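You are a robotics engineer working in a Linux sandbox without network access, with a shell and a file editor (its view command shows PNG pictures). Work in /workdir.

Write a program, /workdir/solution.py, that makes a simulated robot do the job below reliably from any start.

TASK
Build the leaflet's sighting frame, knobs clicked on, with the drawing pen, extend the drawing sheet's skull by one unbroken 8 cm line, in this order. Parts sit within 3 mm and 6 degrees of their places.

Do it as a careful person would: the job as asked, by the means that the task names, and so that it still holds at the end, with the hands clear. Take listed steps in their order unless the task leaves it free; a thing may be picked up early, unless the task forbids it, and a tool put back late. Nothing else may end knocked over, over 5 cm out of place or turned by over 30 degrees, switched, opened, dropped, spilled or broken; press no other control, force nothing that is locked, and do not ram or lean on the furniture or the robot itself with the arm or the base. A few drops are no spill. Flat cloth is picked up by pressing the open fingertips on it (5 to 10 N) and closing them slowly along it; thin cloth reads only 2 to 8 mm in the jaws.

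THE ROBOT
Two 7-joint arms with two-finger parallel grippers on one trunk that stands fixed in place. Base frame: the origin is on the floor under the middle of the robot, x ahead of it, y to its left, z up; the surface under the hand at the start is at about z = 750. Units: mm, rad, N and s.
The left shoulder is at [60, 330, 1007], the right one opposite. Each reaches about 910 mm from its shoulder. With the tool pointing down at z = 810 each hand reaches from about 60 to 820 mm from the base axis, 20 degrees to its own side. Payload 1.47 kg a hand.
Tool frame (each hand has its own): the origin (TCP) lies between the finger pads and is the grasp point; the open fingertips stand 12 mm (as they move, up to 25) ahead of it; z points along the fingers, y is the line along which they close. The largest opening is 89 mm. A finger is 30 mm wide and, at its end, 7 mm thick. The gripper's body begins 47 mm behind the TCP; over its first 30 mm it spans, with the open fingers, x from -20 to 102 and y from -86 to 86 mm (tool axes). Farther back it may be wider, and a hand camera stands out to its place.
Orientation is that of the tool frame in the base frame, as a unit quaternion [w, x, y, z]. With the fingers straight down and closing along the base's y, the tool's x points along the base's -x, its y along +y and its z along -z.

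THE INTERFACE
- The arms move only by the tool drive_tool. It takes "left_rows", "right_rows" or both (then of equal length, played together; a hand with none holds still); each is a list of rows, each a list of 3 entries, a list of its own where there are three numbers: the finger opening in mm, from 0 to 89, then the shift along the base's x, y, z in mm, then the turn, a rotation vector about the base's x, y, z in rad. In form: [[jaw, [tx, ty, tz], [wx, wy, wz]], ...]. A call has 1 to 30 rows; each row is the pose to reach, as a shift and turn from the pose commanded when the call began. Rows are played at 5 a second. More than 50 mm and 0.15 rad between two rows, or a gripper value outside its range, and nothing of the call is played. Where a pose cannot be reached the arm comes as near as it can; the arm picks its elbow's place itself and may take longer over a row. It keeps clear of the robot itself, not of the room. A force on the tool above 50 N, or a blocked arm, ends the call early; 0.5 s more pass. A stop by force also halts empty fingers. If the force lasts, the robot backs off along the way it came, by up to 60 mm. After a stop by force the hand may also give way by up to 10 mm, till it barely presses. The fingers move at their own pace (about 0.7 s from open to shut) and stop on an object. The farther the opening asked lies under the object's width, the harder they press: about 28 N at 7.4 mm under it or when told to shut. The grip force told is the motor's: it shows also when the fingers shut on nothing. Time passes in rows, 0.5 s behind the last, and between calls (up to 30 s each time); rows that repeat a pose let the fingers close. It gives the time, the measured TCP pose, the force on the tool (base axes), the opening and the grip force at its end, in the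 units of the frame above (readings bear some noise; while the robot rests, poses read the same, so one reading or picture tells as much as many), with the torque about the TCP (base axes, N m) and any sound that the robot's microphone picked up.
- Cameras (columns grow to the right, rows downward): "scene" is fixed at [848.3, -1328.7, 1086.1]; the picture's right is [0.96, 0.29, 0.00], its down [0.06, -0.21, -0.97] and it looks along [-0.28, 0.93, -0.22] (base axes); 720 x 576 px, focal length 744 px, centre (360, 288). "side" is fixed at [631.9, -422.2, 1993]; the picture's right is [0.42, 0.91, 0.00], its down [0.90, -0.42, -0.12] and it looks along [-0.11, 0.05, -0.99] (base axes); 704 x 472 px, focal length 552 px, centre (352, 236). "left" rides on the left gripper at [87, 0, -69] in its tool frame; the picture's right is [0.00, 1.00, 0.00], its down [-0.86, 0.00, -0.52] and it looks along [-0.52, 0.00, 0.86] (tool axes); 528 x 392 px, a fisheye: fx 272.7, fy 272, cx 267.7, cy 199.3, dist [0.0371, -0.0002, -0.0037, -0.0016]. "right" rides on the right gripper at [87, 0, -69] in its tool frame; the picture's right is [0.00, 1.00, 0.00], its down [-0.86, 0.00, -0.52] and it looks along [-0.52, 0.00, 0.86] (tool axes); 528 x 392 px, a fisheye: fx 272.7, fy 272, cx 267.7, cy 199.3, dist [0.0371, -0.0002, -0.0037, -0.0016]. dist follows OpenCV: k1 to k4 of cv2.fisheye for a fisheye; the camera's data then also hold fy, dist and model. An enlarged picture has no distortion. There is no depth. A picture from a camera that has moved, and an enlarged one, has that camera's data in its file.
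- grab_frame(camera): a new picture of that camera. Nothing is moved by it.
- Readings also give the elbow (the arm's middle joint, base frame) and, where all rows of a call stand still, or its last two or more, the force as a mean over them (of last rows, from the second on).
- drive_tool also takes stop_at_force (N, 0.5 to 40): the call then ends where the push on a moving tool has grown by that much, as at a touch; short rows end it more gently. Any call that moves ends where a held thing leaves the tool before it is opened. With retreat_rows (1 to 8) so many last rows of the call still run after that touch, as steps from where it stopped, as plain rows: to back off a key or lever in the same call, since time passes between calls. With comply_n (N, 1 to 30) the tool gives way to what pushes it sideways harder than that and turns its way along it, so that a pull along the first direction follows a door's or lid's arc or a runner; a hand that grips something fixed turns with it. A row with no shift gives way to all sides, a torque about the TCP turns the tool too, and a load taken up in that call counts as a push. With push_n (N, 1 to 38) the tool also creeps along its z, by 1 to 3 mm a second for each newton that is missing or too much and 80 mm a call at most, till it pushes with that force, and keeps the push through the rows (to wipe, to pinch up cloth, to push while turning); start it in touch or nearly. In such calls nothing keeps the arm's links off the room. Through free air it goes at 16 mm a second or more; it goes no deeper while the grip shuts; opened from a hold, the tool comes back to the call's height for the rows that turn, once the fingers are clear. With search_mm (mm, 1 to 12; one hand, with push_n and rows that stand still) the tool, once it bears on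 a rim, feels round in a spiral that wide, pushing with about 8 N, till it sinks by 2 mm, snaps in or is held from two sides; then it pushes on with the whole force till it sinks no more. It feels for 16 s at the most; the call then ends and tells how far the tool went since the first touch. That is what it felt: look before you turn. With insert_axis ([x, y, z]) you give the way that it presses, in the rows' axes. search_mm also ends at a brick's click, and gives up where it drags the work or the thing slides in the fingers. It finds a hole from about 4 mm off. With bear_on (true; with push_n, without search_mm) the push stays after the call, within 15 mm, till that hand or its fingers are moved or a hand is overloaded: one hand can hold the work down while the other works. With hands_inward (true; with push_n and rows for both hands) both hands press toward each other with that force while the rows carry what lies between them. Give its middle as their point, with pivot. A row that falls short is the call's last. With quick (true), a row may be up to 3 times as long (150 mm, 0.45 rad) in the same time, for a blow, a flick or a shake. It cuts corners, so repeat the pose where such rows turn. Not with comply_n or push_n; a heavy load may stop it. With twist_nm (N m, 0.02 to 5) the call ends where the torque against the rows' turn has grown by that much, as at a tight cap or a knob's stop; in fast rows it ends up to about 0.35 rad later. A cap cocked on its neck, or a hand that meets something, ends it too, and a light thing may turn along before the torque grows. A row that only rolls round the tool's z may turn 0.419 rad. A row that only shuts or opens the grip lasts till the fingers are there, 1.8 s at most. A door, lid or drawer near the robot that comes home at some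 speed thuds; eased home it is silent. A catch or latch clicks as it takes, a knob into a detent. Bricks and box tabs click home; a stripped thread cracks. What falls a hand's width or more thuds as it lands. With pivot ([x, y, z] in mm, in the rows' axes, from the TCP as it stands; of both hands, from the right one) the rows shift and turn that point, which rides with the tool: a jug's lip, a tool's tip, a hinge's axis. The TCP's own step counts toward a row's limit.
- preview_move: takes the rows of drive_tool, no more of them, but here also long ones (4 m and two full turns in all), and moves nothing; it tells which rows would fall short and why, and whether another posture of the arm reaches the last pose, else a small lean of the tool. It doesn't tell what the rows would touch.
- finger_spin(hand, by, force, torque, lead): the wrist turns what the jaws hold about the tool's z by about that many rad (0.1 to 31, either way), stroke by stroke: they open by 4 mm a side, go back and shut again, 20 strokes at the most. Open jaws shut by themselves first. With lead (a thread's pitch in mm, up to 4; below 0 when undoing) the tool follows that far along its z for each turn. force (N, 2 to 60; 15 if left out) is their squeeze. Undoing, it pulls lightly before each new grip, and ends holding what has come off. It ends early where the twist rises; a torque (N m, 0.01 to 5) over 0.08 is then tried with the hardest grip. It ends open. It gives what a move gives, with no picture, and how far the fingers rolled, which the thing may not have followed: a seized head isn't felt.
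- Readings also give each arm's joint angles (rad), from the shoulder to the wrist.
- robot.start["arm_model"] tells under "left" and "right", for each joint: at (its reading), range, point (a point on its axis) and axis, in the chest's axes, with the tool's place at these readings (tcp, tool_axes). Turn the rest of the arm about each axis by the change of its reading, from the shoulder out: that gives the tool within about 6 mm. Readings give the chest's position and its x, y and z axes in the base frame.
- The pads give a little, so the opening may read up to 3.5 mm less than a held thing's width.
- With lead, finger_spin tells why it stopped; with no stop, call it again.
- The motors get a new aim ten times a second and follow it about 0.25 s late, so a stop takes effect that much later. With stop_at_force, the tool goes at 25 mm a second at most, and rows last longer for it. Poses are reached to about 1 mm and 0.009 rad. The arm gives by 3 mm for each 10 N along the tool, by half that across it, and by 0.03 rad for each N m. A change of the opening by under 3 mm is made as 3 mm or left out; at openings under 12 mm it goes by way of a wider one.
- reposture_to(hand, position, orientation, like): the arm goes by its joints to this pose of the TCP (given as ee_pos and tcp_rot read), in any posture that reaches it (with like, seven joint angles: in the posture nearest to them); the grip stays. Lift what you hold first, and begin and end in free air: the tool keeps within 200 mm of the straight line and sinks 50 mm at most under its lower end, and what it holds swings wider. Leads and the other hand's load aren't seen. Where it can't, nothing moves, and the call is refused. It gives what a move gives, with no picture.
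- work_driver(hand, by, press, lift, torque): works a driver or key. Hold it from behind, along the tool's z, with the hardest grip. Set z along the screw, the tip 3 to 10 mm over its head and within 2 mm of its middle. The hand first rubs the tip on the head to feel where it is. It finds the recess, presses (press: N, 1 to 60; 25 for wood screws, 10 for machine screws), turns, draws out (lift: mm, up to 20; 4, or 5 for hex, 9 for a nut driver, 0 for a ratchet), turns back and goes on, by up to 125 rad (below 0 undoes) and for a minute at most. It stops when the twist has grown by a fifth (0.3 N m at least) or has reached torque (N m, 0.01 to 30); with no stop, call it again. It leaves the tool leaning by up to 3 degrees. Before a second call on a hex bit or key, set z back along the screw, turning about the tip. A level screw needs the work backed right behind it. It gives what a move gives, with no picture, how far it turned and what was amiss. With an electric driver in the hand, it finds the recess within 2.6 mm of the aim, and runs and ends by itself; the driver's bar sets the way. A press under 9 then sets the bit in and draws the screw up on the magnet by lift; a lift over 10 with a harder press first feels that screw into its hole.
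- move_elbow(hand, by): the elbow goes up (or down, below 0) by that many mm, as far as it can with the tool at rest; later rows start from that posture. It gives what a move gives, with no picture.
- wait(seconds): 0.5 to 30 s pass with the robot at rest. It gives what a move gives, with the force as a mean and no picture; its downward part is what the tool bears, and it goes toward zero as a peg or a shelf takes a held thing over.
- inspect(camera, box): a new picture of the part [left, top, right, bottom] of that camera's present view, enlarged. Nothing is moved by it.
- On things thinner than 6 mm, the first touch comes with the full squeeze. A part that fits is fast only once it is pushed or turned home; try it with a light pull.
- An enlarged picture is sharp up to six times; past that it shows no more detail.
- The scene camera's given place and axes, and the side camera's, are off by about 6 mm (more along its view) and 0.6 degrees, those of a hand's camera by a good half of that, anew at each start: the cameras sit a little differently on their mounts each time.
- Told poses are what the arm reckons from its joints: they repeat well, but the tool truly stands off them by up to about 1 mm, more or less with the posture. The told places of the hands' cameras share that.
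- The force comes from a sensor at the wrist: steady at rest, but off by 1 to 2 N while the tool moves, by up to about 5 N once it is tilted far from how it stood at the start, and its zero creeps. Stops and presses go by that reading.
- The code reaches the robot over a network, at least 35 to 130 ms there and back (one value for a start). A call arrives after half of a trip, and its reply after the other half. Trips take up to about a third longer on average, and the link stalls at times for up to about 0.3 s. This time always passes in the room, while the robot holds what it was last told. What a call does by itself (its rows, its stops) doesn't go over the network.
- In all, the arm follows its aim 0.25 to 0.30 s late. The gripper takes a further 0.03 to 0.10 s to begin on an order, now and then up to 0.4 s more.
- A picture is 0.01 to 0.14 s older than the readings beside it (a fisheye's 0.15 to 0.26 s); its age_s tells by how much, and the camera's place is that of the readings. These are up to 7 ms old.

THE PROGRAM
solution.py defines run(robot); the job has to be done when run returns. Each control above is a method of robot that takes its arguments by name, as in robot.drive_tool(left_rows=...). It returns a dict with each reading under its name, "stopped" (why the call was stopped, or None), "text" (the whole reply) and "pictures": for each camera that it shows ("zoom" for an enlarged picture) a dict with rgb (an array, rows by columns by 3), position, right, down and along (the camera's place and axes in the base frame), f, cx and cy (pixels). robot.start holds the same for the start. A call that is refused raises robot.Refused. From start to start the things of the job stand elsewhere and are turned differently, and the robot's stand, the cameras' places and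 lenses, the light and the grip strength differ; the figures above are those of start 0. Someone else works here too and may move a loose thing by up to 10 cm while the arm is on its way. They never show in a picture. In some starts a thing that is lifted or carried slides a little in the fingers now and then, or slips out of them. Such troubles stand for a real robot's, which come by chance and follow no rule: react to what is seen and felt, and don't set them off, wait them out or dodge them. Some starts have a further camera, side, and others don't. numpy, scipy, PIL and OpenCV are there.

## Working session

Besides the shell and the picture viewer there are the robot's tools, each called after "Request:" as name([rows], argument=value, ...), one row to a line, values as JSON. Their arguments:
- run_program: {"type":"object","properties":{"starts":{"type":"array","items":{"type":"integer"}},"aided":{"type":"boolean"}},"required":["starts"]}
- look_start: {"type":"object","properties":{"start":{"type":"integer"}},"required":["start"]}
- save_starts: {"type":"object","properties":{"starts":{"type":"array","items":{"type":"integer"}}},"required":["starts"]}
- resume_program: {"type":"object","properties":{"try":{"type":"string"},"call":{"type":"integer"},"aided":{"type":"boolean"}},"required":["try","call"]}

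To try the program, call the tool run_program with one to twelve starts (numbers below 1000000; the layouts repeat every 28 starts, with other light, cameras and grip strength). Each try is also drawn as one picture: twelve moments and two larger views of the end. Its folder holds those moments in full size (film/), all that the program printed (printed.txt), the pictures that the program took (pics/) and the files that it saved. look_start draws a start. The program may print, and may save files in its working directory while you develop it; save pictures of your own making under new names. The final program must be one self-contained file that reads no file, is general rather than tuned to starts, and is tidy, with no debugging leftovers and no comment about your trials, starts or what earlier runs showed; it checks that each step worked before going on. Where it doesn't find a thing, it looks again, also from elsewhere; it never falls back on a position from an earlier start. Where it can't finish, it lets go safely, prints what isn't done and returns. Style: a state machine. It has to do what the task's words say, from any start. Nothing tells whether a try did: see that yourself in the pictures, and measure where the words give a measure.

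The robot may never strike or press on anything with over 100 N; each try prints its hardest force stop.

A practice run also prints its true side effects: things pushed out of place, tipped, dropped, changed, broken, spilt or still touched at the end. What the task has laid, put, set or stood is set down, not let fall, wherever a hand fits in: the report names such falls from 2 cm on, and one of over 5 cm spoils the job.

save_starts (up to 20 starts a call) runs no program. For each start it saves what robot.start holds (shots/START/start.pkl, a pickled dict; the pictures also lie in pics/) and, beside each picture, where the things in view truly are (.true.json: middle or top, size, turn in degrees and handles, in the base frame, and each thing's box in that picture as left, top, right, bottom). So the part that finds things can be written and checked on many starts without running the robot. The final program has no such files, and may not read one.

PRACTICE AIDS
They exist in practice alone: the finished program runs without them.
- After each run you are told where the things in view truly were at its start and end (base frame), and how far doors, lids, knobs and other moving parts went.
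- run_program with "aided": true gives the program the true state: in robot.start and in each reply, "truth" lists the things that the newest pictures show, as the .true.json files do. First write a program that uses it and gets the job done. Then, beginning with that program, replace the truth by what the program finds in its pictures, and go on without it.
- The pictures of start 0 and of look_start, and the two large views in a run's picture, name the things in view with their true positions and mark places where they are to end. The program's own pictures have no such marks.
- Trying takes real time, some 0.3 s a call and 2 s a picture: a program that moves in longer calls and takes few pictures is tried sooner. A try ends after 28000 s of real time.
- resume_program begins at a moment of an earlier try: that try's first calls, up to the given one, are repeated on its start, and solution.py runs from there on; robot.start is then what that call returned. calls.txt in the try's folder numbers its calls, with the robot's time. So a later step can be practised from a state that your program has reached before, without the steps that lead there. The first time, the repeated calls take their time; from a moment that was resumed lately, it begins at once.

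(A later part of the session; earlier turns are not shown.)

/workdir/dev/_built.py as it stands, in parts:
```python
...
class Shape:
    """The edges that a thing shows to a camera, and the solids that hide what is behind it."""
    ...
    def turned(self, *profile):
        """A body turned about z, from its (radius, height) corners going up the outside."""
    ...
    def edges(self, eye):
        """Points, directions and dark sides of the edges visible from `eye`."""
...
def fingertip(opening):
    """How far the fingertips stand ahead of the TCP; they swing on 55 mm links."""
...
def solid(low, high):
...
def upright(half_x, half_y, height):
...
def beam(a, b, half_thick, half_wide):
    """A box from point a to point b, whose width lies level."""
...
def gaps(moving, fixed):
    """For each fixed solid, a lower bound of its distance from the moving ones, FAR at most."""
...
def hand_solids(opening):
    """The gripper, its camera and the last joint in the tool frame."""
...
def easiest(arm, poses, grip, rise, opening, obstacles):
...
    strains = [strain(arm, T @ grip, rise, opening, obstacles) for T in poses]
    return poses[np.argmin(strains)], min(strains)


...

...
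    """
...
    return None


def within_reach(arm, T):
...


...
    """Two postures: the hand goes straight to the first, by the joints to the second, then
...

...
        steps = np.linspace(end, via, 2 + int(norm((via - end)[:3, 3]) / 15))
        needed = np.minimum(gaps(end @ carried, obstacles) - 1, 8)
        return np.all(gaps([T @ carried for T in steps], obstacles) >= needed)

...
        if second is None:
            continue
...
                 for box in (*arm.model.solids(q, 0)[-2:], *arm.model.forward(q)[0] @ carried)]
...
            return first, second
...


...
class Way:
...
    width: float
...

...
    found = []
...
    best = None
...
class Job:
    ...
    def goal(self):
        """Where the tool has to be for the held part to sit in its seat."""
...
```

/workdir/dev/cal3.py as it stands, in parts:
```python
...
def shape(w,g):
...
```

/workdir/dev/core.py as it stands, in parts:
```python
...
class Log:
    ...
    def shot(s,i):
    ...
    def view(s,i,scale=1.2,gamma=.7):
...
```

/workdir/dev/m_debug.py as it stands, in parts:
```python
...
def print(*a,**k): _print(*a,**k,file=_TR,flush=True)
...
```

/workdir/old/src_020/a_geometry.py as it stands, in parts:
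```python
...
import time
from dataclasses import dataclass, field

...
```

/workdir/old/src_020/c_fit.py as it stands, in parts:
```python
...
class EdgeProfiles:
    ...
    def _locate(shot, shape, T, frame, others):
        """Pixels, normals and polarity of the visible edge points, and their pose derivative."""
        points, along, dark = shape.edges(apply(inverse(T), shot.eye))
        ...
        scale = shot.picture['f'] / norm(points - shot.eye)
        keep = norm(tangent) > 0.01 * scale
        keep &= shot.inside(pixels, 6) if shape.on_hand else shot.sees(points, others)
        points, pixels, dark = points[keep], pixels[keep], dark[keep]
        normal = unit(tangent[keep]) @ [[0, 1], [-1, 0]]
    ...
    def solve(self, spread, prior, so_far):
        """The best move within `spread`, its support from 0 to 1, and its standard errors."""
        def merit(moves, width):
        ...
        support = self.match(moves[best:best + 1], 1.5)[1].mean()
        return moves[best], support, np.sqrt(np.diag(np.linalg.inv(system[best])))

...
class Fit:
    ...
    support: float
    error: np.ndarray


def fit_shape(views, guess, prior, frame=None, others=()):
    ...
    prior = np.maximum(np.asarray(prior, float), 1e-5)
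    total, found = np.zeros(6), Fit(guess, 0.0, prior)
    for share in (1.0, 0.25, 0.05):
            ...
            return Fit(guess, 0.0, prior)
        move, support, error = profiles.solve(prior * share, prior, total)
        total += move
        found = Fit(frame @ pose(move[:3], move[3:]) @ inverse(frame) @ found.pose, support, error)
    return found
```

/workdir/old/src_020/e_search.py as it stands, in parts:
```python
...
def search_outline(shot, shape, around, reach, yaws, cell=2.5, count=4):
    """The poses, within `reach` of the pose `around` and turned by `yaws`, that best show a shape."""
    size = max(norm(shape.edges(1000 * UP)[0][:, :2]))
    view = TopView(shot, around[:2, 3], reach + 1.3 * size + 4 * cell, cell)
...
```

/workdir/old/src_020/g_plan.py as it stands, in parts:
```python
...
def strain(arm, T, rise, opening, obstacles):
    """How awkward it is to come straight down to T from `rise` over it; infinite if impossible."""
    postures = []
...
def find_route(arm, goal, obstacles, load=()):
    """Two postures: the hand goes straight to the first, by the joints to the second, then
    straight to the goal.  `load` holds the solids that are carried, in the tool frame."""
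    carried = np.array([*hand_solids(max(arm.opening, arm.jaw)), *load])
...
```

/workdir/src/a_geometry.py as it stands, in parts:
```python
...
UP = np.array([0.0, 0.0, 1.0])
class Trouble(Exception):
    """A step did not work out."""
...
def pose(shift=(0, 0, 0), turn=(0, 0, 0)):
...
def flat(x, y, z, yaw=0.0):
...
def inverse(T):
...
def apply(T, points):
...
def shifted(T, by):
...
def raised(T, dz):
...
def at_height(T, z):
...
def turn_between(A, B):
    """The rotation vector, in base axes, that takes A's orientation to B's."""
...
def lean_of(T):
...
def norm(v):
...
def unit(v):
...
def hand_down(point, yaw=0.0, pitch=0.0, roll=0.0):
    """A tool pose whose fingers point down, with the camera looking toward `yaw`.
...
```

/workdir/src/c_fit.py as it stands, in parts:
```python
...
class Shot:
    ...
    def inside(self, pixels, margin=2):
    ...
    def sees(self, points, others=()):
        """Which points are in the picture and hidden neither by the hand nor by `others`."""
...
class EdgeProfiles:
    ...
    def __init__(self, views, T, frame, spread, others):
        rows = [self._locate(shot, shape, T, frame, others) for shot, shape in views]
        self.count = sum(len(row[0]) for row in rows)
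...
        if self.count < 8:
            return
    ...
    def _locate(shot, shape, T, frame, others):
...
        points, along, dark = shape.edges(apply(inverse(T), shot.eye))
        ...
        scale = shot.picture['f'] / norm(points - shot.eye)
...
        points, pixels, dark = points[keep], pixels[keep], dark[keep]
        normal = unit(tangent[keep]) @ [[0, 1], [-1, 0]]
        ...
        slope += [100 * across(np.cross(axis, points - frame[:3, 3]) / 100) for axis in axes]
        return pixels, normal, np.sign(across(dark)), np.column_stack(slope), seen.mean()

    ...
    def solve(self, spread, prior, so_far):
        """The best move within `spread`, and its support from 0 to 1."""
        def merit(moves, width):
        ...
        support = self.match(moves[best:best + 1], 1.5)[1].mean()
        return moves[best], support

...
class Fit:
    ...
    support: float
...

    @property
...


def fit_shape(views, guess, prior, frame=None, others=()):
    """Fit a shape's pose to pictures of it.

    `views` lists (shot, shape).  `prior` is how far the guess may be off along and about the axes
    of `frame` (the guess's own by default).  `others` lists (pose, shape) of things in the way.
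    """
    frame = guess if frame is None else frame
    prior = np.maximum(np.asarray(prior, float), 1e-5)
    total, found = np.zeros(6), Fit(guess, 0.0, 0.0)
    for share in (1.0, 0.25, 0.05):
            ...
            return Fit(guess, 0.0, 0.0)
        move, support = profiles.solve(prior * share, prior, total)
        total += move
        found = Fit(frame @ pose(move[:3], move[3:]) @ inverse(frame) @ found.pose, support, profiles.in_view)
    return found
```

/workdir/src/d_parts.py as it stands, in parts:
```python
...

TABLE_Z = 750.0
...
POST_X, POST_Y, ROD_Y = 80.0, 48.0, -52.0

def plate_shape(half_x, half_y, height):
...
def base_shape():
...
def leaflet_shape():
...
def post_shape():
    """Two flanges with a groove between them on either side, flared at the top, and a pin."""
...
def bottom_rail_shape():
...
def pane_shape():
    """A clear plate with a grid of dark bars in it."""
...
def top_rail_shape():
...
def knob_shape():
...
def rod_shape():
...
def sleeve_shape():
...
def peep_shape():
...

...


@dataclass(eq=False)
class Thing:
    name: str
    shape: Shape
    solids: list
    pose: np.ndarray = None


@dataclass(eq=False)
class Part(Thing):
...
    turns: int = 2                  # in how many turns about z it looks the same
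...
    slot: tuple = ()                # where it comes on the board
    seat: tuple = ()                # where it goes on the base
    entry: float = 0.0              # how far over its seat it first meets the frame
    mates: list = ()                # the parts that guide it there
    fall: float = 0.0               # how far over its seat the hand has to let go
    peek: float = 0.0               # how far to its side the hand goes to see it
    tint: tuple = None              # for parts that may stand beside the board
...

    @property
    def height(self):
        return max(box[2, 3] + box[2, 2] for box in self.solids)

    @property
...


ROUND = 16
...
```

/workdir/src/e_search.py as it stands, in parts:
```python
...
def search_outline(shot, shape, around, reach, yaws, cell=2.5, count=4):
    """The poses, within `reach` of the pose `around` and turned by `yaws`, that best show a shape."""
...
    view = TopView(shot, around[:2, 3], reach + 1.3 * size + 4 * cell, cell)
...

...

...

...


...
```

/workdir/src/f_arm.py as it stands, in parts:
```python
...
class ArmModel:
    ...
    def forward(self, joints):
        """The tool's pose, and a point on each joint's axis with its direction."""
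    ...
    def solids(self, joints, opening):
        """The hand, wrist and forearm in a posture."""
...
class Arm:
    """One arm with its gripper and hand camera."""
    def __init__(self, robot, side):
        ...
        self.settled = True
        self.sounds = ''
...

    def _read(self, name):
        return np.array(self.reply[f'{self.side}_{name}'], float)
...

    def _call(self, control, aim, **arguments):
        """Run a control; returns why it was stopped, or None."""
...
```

View /workdir/m.png

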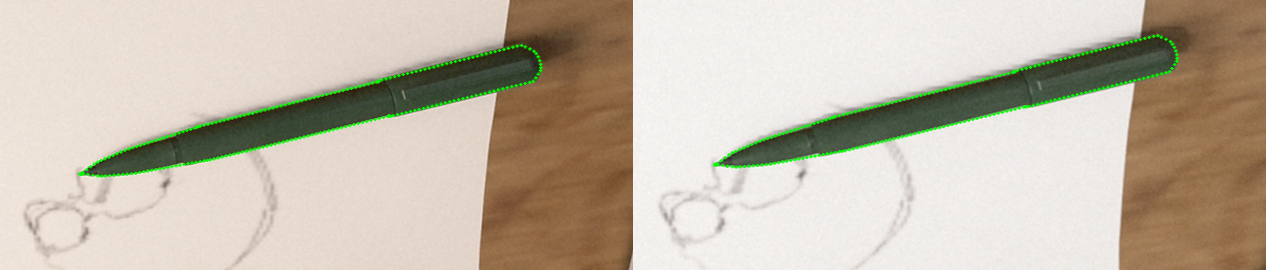

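```bash
cd /workdir; export OMP_NUM_THREADS=1 OPENBLAS_NUM_THREADS=1; mkdir -p old && cp -r src old/src_020 && python - <<'E'
p='src/d_parts.py'; s=open(p).read()
s=s[:s.index('@dataclass(eq=False)\nclass Thing')]
s+='''def pen_shape():
    """The pen as if it stood on its tip, with the cap on its back end."""
    return Shape().turned((0, 0), (0.5, 0), (1.6, 5), (2.6, 7), (4.2, 17), (5, 29.5), (5.8, 30), (5.8, 101),
                          (6.3, 101.3), (6.3, 144), (4, 146.5), (0, 146.5))


@dataclass(eq=False)
class Thing:
    name: str
    shape: Shape
    solids: list
    pose: np.ndarray = None


@dataclass(eq=False)
class Part(Thing):
    width: float = 0.0              # between the jaws while it stands
    grips: list = ()                # tool poses in its frame while it stands, the best first
    turns: int = 2                  # in how many turns about z it looks the same
    rests: list = ()                # the poses in which it can lie on the plane z = 0
    holds: list = ()                # where on its long axis it can be taken while it lies
    slot: tuple = ()                # where it comes on the board
    seat: tuple = ()                # where it goes on the base
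    entry: float = 0.0              # how far over its seat it first meets the frame
    mates: list = ()                # the parts that guide it there
    fall: float = 0.0               # how far over its seat the hand has to let go
    peek: float = 0.0               # how far to its side the hand goes to see it
    tint: tuple = None              # for parts that may stand beside the board
    last_seen: np.ndarray = None    # where to look first while its pose is unknown
    done: bool = False

    @property
    def height(self):
        return max(box[2, 3] + box[2, 2] for box in self.solids)

    @property
    def middle(self):
        return UP * self.height / 2


ROUND = 16
STANDING = np.eye(4)


def lying(height, slope=0.0, spin=0.0):
    """A part on its side: its foot at that height, its z axis rising by `slope`."""
    return pose(UP * height, (0, np.pi / 2 - slope, 0)) @ pose(turn=UP * spin)


def grips_at(z, yaws=(0.0,), pitches=(0.0, 0.25, -0.25, 0.45), x=0.0):
    return [hand_down((x, 0, z), yaw, pitch) for pitch in pitches for yaw in yaws]


def knob_grips():
    """The bulb sits just behind the fingertips; in tight places, near a corner of the pads."""
    ways = ((0, 0, 8), (0, 8, 8), (0, -8, 8), (0.3, -8, 6.3), (-0.3, 8, 6.3), (0.55, -10, 6.3), (-0.55, 10, 6.3))
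    return [hand_down((0, 0, 11), 0.0, pitch) @ pose((-aside, 0, behind - fingertip(20)))
            for pitch, aside, behind in ways]


def kit():
    """The frame's parts in the leaflet's order."""
    posts = [Part('post', post_shape(), [upright(9, 9, 142), upright(4, 4, 164)], width=18,
                  grips=grips_at(125, (0.0, np.pi / 2)), rests=[STANDING, lying(9), lying(9, 0, np.pi / 2)],
                  holds=[(0, 0, 100), (0, 0, 70), (0, 0, 130)], slot=(x, 80, 4),
                  seat=(side * POST_X, POST_Y, 4), entry=18) for x, side in ((130, -1), (55, 1))]
    bottom_rail = Part('bottom rail', bottom_rail_shape(), [upright(75, 7, 19.5)], width=14,
                       grips=[hand_down((-42, 0, 36), 0.0, 0.27)], rests=[STANDING, pose(UP * 7, (np.pi / 2, 0, 0))],
                       holds=[(0, 0, 10), (40, 0, 10), (-40, 0, 10)], slot=(-90, -55, 18),
                       seat=(0, POST_Y, 22), entry=146, mates=posts, fall=10)
    pane = Part('grid pane', pane_shape(), [upright(75, 2, 104)], width=4, grips=grips_at(102, x=15), peek=50,
                rests=[pose(UP * 2, (np.pi / 2, 0, 0))], slot=(-85, 80, 4), seat=(0, POST_Y, 42), entry=126,
                mates=posts)
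    top_rail = Part('top rail', top_rail_shape(), [upright(95, 10, 10)], width=20,
                    grips=[*grips_at(24), hand_down((0, 0, 26.5))], rests=[STANDING, pose(UP * 10, (np.pi / 2, 0, 0))],
                    holds=[(0, 0, 5), (40, 0, 5), (-40, 0, 5)], slot=(-80, 10, 25), seat=(0, POST_Y, 146),
                    entry=22, mates=posts)
    knobs = [Part('knob', knob_shape(), [upright(10, 10, 20)], width=20, grips=knob_grips(), turns=ROUND,
                  rests=[STANDING, lying(7, 0.27)], holds=[(0, 0, 11)], slot=(x, -60, 18),
                  seat=(post.seat[0], POST_Y, 156), entry=12, mates=[post], tint=(-0.7, 1.7, -1.0))
             for x, post in zip((80, 140), posts)]
    rod = Part('sight rod', rod_shape(), [upright(5, 5, 73)], width=10, grips=grips_at(70), turns=ROUND,
               rests=[STANDING, lying(5)], holds=[(0, 0, 52), (0, 0, 36)], slot=(70, 15, 4),
               seat=(0, ROD_Y, 4), entry=18)
    sleeve = Part('sight sleeve', sleeve_shape(), [upright(9, 9, 40)], width=18, grips=grips_at(42),
                  turns=ROUND, rests=[STANDING, lying(9)], holds=[(0, 0, 28), (0, 0, 20)], slot=(135, 15, 18),
                  seat=(0, ROD_Y, 22), entry=55, mates=[rod], tint=(1.0, -1.7, 0.7))
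    peep = Part('peep sight', peep_shape(), [upright(9, 9, 19), upright(15, 2, 48)], width=4,
                grips=grips_at(50), rests=[STANDING, lying(9, -0.15, np.pi / 2)], holds=[(0, 0, 8)],
                slot=(20, -75, 18), seat=(0, ROD_Y, 62), entry=15, mates=[rod])
    return [*posts, bottom_rail, pane, top_rail, *knobs, rod, sleeve, peep]


def drawing_pen():
    return Part('drawing pen', pen_shape(), [upright(6, 6, 146)], turns=ROUND, rests=[lying(6)],
                holds=[(0, 0, 62)])


'''
open(p,'w').write(s)

p='src/c_fit.py'; s=open(p).read()
s=s.replace('''        self.count = sum(len(row[0]) for row in rows)
''','''        self.count = sum(len(row[0]) for row in rows)
        self.in_view = np.mean([row[4] for row in rows])
''')
s=s.replace('''"""Pixels, normals and polarity of the visible edge points, and their pose derivative."""''','''"""Pixels, normals, polarity and pose derivative of the edge points in view, and their share."""''')
s=s.replace('''        keep = norm(tangent) > 0.01 * scale
        keep &= shot.inside(pixels, 6) if shape.on_hand else shot.sees(points, others)
''','''        seen = shot.inside(pixels, 6) if shape.on_hand else shot.sees(points, others)
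        keep = seen & (norm(tangent) > 0.01 * scale)
''')
s=s.replace("np.sign(across(dark)), np.column_stack(slope)","np.sign(across(dark)), np.column_stack(slope), seen.mean()")
s=s.replace('''its support from 0 to 1, and its standard errors."""''','''and its support from 0 to 1."""''')
s=s.replace("        return moves[best], support, np.sqrt(np.diag(np.linalg.inv(system[best])))","        return moves[best], support")
s=s.replace("    error: np.ndarray\n",'''    in_view: float

    @property
    def evidence(self):
        """The support, discounted where much of the shape is hidden."""
        return self.support * min(1.0, self.in_view / 0.7)
''')
s=s.replace("Fit(guess, 0.0, prior)","Fit(guess, 0.0, 0.0)").replace("move, support, error =","move, support =").replace("@ found.pose, support, error)","@ found.pose, support, profiles.in_view)")
open(p,'w').write(s)

p='src/e_search.py'; s=open(p).read()
s=s.replace("size = max(norm(shape.edges(1000 * UP)[0][:, :2]))","size = max(norm(np.concatenate(shape.marks)[:, 0]))")
s=s.rstrip()+'''


class InkView(TopView):
    """A top view of the drawing sheet: where there is paper, and how dark the lines on it are."""

    def __init__(self, shot, centre, reach, others):
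        super().__init__(shot, centre, reach, 0.5)
        colours, seen = self.colours(SHEET_Z)
        coarse = np.dstack([self.grid, np.full(seen.shape, SHEET_Z)])[::4, ::4]
        free = cv2.resize(shot.sees(coarse, others).astype(np.uint8), seen.shape, interpolation=cv2.INTER_NEAREST)
        blank = cv2.morphologyEx(cv2.GaussianBlur(colours, (0, 0), 1.5), cv2.MORPH_CLOSE, disc(6))
        grey = blank.mean(2)
        paper = (blank[..., 0] < 1.4 * blank[..., 2]) & (grey > 0.4 * np.percentile(grey, 95))
        self.paper = cv2.erode((paper & seen).astype(np.uint8) & free, disc(10), borderValue=0) > 0
        self.ink = self.paper * (1 - cv2.GaussianBlur(colours.mean(2), (0, 0), 1.0) / np.maximum(grey, 1))

    def sketch(self):
        """The points of the largest drawing in view."""
        lines = (self.ink > 0.07).astype(np.uint8)
        labels = cv2.connectedComponents(cv2.dilate(lines, disc(5)))[1] * lines
        sizes = np.bincount(labels[labels > 0], minlength=2)
        return self.grid[labels == max(1, sizes.argmax())]


def disc(radius):
    return cv2.getStructuringElement(cv2.MORPH_ELLIPSE, (2 * radius + 1,) * 2)


'''
open(p,'w').write(s)
s=open('src/d_parts.py').read().replace("TABLE_Z = 750.0\n","TABLE_Z = 750.0\nSHEET_Z = TABLE_Z + 0.3\n"); open('src/d_parts.py','w').write(s)

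p='src/f_arm.py'; s=open(p).read()
s=s.replace('''        self.sounds = ''

''','''        self.sounds = ''
        self.part = None            # what the jaws hold
        self.held = None            # its pose in the tool frame

''',1)
s=s.replace('''    def _call(self, control''','''    @property
    def shoulder(self):
        return self.model.points[0]

    def load(self):
        """The solids that the hand carries, in the tool frame."""
        return [self.held @ box for box in self.part.solids] if self.part else []

    def screens(self):
        """What the held part hides from the camera."""
        return [(self.tool @ self.held, self.part.shape)] if self.part else []

    def _call(self, control''')
open(p,'w').write(s)
E
cat > src/g_bench.py <<'E'
# ---------------------------------------------------------------------------- the bench

class Bench:
    """Where everything on the table is believed to be."""

    def __init__(self):
        self.table = Thing('table', None, [upright(1500, 1500, 30)], flat(0, 0, TABLE_Z - 30))
        self.shoulders = Thing('shoulders', None, [flat(60, y, 0) @ upright(70, 70, 330) for y in (-330, 330)],
                               flat(0, 0, TABLE_Z))
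        self.board = Thing('board', plate_shape(180, 115, 18), [upright(180, 115, 18)])
        self.base = Thing('base', base_shape(), [upright(100, 75, 22)])
        self.leaflet = Thing('leaflet', leaflet_shape(), [
            upright(210, 97, 3), beam((0, -96, 0), (0, 40, 268), 16, 212), solid((-160, -40, 0), (160, 97, 200))])
        self.pen = drawing_pen()
        self.parts = [*kit(), self.pen]

    def things(self, *but):
        return [thing for thing in (self.table, self.shoulders, self.board, self.base, self.leaflet, *self.parts)
                if thing.pose is not None and thing not in but]

    def obstacles(self, *but):
        return np.array([thing.pose @ box for thing in self.things(*but) for box in thing.solids])

    def screens(self, *but):
        """The things that may hide something from a camera."""
        return [(thing.pose, thing.shape) for thing in self.things(*but) if thing.shape]

    def covers(self, plate, point):
        return np.all(np.abs(apply(inverse(plate.pose), point)[:2]) < np.diag(plate.solids[0])[:2])

    def level(self, point):
        """The height of the table, board or base at a point."""
        return TABLE_Z + max([0, *(2 * plate.solids[0][2, 2] for plate in (self.board, self.base)
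                                   if self.covers(plate, point))])

    def move(self, plate, T):
        """Note where the board or base is, together with the parts that are on it."""
        for part in self.things():
            if isinstance(part, Part) and plate.pose is not None and self.covers(plate, part.pose[:3, 3]):
                part.pose = T @ inverse(plate.pose) @ part.pose
        plate.pose = T

    def seat(self, part):
        return self.base.pose @ pose(part.seat)

    def free_spots(self, part):
        """Points of the bare table with room round them, the roomiest and nearest first."""
        reach = max(norm(corners(part, np.eye(4)) - part.middle))
        others = self.obstacles(part, self.table)
        spots = [np.array([x, y, TABLE_Z]) for x in range(290, 531, 40) for y in range(-420, 501, 40)]
        rooms = [gaps(pose(spot) @ upright(reach, reach, 150), others).min() for spot in spots]
        ranked = sorted((norm(spot - part.pose[:3, 3]) - 8 * room, k)
                        for k, (spot, room) in enumerate(zip(spots, rooms)) if room > 15)
        found = []
        for _, k in ranked:
            if all(norm(spots[k] - other) > 100 for other in found):
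                found.append(spots[k])
        return found[:5]


def corners(thing, T=None):
    signs = np.stack(np.meshgrid(*[(-1, 1)] * 3), -1).reshape(-1, 3)
    return np.concatenate([apply((thing.pose if T is None else T) @ box, signs) for box in thing.solids])


def square(centre, half):
    return centre + half * np.array([(1, 1, 0), (1, -1, 0), (-1, 1, 0), (-1, -1, 0)])


def best_fit(shots, shape, guesses, prior, others=()):
    fits = [fit_shape([(shot, shape) for shot in shots], T, prior, others=others) for T in guesses]
    return max(fits, key=lambda fit: fit.support)


E
git mv 2>/dev/null; rm src/h_bench.py src/g_plan.py
cat > src/h_plan.py <<'E'
# ---------------------------------------------------------------------------- planning

JAW_PLAY = 14.0         # how much wider than a part the jaws open to take it
TIGHT_PLAY = 8.0        # the same for a part that lies, and for letting go
WIDE_OPEN = 88.0
HOVER = 12.0            # how far over the frame a part is held while it is lined up
RISE = 70.0             # how far over a part the hand stops to look at it


def strain(arm, T, rise, opening, obstacles):
    """How awkward it is to come straight down to T from `rise` over it; infinite if impossible."""
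    hand = T @ hand_solids(opening)
    if gaps(hand, obstacles).min() < 0.5:
        return np.inf
    postures = []
    for dz in (rise, 0):
        postures.append(arm.model.solve(raised(T, dz)))
        if postures[-1] is None:
            return np.inf
    path = [flat(0, 0, dz) @ hand for dz in np.arange(15, rise + 15, 15)]
    room = gaps(np.concatenate([*path, arm.model.solids(postures[-1], opening)]), obstacles)
    if room.min() < 0.5:
        return np.inf
    return (2 * np.exp(-room / 8).sum() + 3 * np.exp(-min(map(arm.model.margin, postures)) / 0.15)
            + 0.03 * norm(turn_between(arm.aim, T)))


def turned_poses(T, turns):
    return [T @ pose(turn=UP * 2 * np.pi * k / turns) for k in range(turns)]


def easiest(arm, poses, grip, rise, opening, obstacles):
    """Of several poses of a part, the one that is easiest to come down to, with its strain."""
    strains = [strain(arm, T @ grip, rise, opening, obstacles) for T in poses]
    return poses[np.argmin(strains)], min(strains)


def outlook(arm, point, distance, obstacles, slant=(0, 0, 0), bearing=(0.1, 0, 0)):
    """A tool pose from which the camera looks down at a point, or None.

    `slant` moves the camera off the vertical; `bearing` turns the point off the picture's middle.
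    """
    inward = unit((arm.shoulder - point) * (1, 1, 0))
    for lean in np.arange(0, 1.3, 0.25):
        back = unit(UP + slant + lean * inward)
        camera = pose(point + distance * back, np.pi * unit(np.cross(UP + back, (0, 1, 0))))
        poses = [T @ inverse(pose(turn=bearing)) for T in turned_poses(camera, 8)]
        T, cost = easiest(arm, poses, inverse(arm.mount), 0, WIDE_OPEN, obstacles)
        if cost < 1.5:
            return T @ inverse(arm.mount)
    return None


def within_reach(arm, T):
    """The posture for T, drawn toward the shoulder as far as it takes to be reached."""
    inward = unit((arm.shoulder - T[:3, 3]) * (1, 1, 0))
    postures = (arm.model.solve(shifted(T, distance * inward)) for distance in range(0, 200, 20))
    return next((joints for joints in postures if joints is not None), None)


def find_route(arm, goal, obstacles):
    """Two postures: the hand goes straight to the first, by the joints to the second, then
    straight to the goal."""
    carried = np.array([*hand_solids(max(arm.opening, arm.jaw)), *arm.load()])

    def straight_is_clear(end, posture):
        via = arm.model.forward(posture)[0]
        steps = np.linspace(end, via, 2 + int(norm((via - end)[:3, 3]) / 15))
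        needed = np.minimum(gaps(end @ carried, obstacles) - 1, 8)
        return np.all(gaps([T @ carried for T in steps], obstacles) >= needed)

    for z in np.arange(min(arm.aim[2, 3], goal[2, 3]), 1250, 20):
        first, second = (within_reach(arm, at_height(T, max(z, T[2, 3]))) for T in (arm.aim, goal))
        first = arm.joints if first is None else first
        if second is None:
            continue
        swept = [box for q in np.linspace(first, second, 40)
                 for box in (*arm.model.solids(q, 0)[-2:], *arm.model.forward(q)[0] @ carried)]
        if gaps(swept, obstacles).min() > 20 and straight_is_clear(arm.aim, first) and straight_is_clear(goal, second):
            return first, second
    raise Trouble(f'there is no free way for the {arm.side} arm')


# ---------------------------------------------------------------------------- choosing a grip

@dataclass
class Way:
    """How a part gets from where it is to where it goes next."""
    starts: list                    # its equivalent poses; once an arm is chosen, the best alone
    grip: np.ndarray                # the tool in its frame
    width: float
    play: float
    cost: float
    arm: Arm = None
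    end: np.ndarray = None
    to_seat: bool = False


def stands(part):
    return lean_of(part.pose) < 0.35


def low_grip(point, depth, width, yaw, pitch, roll):
    """A tool pose with `point` between the pads, whose lowest corners reach `depth` under it."""
    slope = abs(np.sin(pitch))
    aside = max(0.0, 15 - depth / (2 * slope + 1e-6))
    behind = (depth - (16 - aside) * slope) / np.cos(pitch)
    return hand_down(point, yaw, pitch, roll) @ pose((np.sign(pitch) * aside, 0, behind - fingertip(width)))


def lying_picks(part, T, pitches=(0.0, 0.15, -0.15, 0.35, -0.35, 0.6, -0.6, 0.85, 1.1)):
    """Grips across a part that lies in the pose T."""
    half, axes = np.diag(part.solids[0])[:3], T[:3, :3].T
    across, upward = sorted(np.delete([0, 1, 2], np.argmax(half + UP)), key=lambda k: abs(axes[k, 2]))
    closing, rolls = axes[across], (0.0,)
    if part.turns == ROUND:
        closing, rolls = unit(np.cross(axes[2], UP)), (0.0, 0.08, -0.08, 0.15, -0.15)
    found, width = [], 2 * half[across]
    for (rank, hold), way, pitch, roll in product(enumerate(part.holds), (closing, -closing), pitches, rolls):
        depth = half[upward] - 1.2 - abs(roll) * (width / 2 + TIGHT_PLAY / 2 + 7.5)
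        tool = low_grip(apply(T, hold), depth, width, np.arctan2(-way[0], way[1]), pitch, roll + np.arcsin(way[2]))
        found.append(Way([T], inverse(T) @ tool, width, TIGHT_PLAY, 0.2 * rank + 0.8 * abs(pitch) + 5 * abs(roll)))
    return found


def picks(part):
    if not stands(part):
        return lying_picks(part, part.pose)
    poses = turned_poses(part.pose, part.turns)
    return [Way(poses, grip, part.width, JAW_PLAY, 0.1 * rank) for rank, grip in enumerate(part.grips)]


def reachable(ways, arms, obstacles):
    """The picks that an arm can make, the easiest first.  The first arm is preferred."""
    found = []
    for (rank, arm), way in product(enumerate(arms), ways):
        start, cost = easiest(arm, way.starts, way.grip, RISE, way.width + way.play, obstacles)
        if cost < np.inf:
            found.append(replace(way, starts=[start], arm=arm, cost=way.cost + cost + 0.3 * rank))
    return sorted(found, key=lambda way: way.cost)


def best_way(ways, ends, rise, obstacles):
    """Of the reachable picks, the best that also reaches one of the poses `ends`; else None."""
    best = None
    for way in ways if ends else ():
        if best and way.cost > best.cost - 0.3:
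            break
        end, cost = easiest(way.arm, ends, way.grip, rise, way.width + TIGHT_PLAY, obstacles)
        if way.cost + cost < (best.cost if best else np.inf):
            best = replace(way, end=end, cost=way.cost + cost)
    return best


def poses_on(spots, part, T):
    """A part over each spot of the table, turned all ways, lying or standing as in the pose T."""
    lowest = corners(part, T)[:, 2].min()
    centred = shifted(T, [*-apply(T, part.middle)[:2], -lowest])
    return [flat(*spot, yaw) @ centred for spot in spots for yaw in np.arange(8) * np.pi / 4]


def plan_way(bench, part, arms):
    """A way to a part's seat; else one that stands it up; else one to where that can be done."""
    obstacles = bench.obstacles(part)
    ways = reachable(picks(part), arms, obstacles)
    if stands(part) or part.height > 50:
        seats = turned_poses(raised(bench.seat(part), part.fall), part.turns)
        way = best_way(ways, seats, lift_off(part), obstacles)
        if way:
            return replace(way, to_seat=True)
    spots = bench.free_spots(part)
    way = best_way(ways, poses_on(spots, part, STANDING), RISE, obstacles)
    if way is None:
        ends = [T for T in poses_on(spots, part, part.pose) if reachable(steepest(part, T), arms, obstacles)]
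        way = best_way(ways, ends, RISE, obstacles)
    return way


def steepest(part, T):
    """The picks of a lying part that come most nearly from its top."""
    return [way for way in lying_picks(part, T, (1.1,)) if way.grip[2, 2] < 0][:1]


def lift_off(part):
    """How far the hand rises from a part's seat to be clear of the frame."""
    return max(60, part.entry + HOVER - part.fall)


E
sed -i 's/^from dataclasses import dataclass, field/from dataclasses import dataclass, replace\nfrom itertools import product/' src/a_geometry.py
cat > /tmp/p3.py <<'E'
exec(open('/workdir/dev/core.py').read())
from tab import things
import time
class R: pass
def arms(s):
    r=R(); r.start=pickle.load(open(f'/workdir/shots/{s}/start.pkl','rb')); return Arm(r,'right'),Arm(r,'left')
if __name__=='__main__':
    A=arms(0); seen=set()
    for s in range(28):
        t=[v for k,v in things(s).items() if k[0]=='drawing pen']
        if not t: continue
        t=t[0]; key=(tuple(t['centre']),t['yaw'])
        if key in seen: continue
        seen.add(key); b=Bench()
        P=flat(*t['centre'][:2],750,np.radians(t['yaw']-90))@pose((-65,0,0))@lying(6); b.pen.pose=P
        w=reachable(picks(b.pen),A,b.obstacles(b.pen))
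        if not w: print(key,None); continue
        T=P@w[0].grip; print(key,P[:3,2],len(w),w[0].arm.side,round(w[0].cost,2),'z',T[:3,2],'y',T[:3,1],w[0].arm.model.solve(T)[3].round(2))
E
python /tmp/p3.py
```

```text
((697.0, -75.0, 756.0), -173.0) [-0.122  0.993  0.   ] 88 right 1.94 z [ 0. -0. -1.] y [0.993 0.122 0.   ] 1.1
((697.0, 75.0, 756.0), -173.0) [-0.122  0.993  0.   ] 79 left 2.26 z [ 0. -0. -1.] y [0.993 0.122 0.   ] 1.08
((747.0, -25.0, 756.0), -173.0) [-0.122  0.993  0.   ] 36 left 3.0 z [ 0.092 -0.746 -0.66 ] y [-0.993 -0.122 -0.   ] 0.98
((697.0, 25.0, 756.0), -173.0) [-0.122  0.993  0.   ] 84 left 2.37 z [ 0.018 -0.148 -0.989] y [0.993 0.122 0.   ] 1.09
((697.0, -25.0, 756.0), -173.0) [-0.122  0.993  0.   ] 86 right 2.17 z [-0.018  0.148 -0.989] y [0.993 0.122 0.   ] 1.02
((747.0, -75.0, 756.0), -173.0) [-0.122  0.993  0.   ] 38 right 2.77 z [ 0.148  0.018 -0.989] y [0.981 0.121 0.149] 1.02
((742.0, -125.0, 756.0), 180.0) [0. 1. 0.] 46 right 2.29 z [ 0.     0.343 -0.939] y [ 1. -0.  0.] 1.03
((747.0, -24.0, 756.0), -173.0) [-0.122  0.993  0.   ] 36 left 3.0 z [ 0.092 -0.746 -0.66 ] y [-0.993 -0.122 -0.   ] 0.98
((690.0, 51.0, 756.0), -180.0) [-0.  1.  0.] 94 left 2.28 z [ 0.    -0.149 -0.989] y [1. 0. 0.] 1.19
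((747.0, 75.0, 756.0), -173.0) [-0.122  0.993  0.   ] 38 left 2.66 z [ 0.069 -0.56  -0.825] y [0.993 0.122 0.   ] 1.1
((742.0, -10.0, 756.0), -177.0) [-0.052  0.999  0.   ] 42 right 2.91 z [ 0.036  0.567 -0.823] y [-0.995 -0.052 -0.08 ] 0.97
((695.0, 49.0, 756.0), -179.0) [-0.017  1.     0.   ] 84 left 2.31 z [ 0.003 -0.149 -0.989] y [1.    0.017 0.   ] 1.15
((693.0, -71.0, 756.0), -178.0) [-0.035  0.999  0.   ] 90 right 1.92 z [ 0. -0. -1.] y [0.999 0.035 0.   ] 1.12
((745.0, -24.0, 756.0), -179.0) [-0.017  1.     0.   ] 39 right 2.84 z [ 0.056  0.566 -0.823] y [-0.997 -0.017 -0.08 ] 1.02
((747.0, 25.0, 756.0), -173.0) [-0.122  0.993  0.   ] 37 left 2.76 z [ 0.069 -0.56  -0.825] y [0.993 0.122 0.   ] 1.0
((745.0, -48.0, 756.0), 180.0) [0. 1. 0.] 43 right 2.6 z [ 0.     0.565 -0.825] y [-1.  0.  0.] 0.93
```

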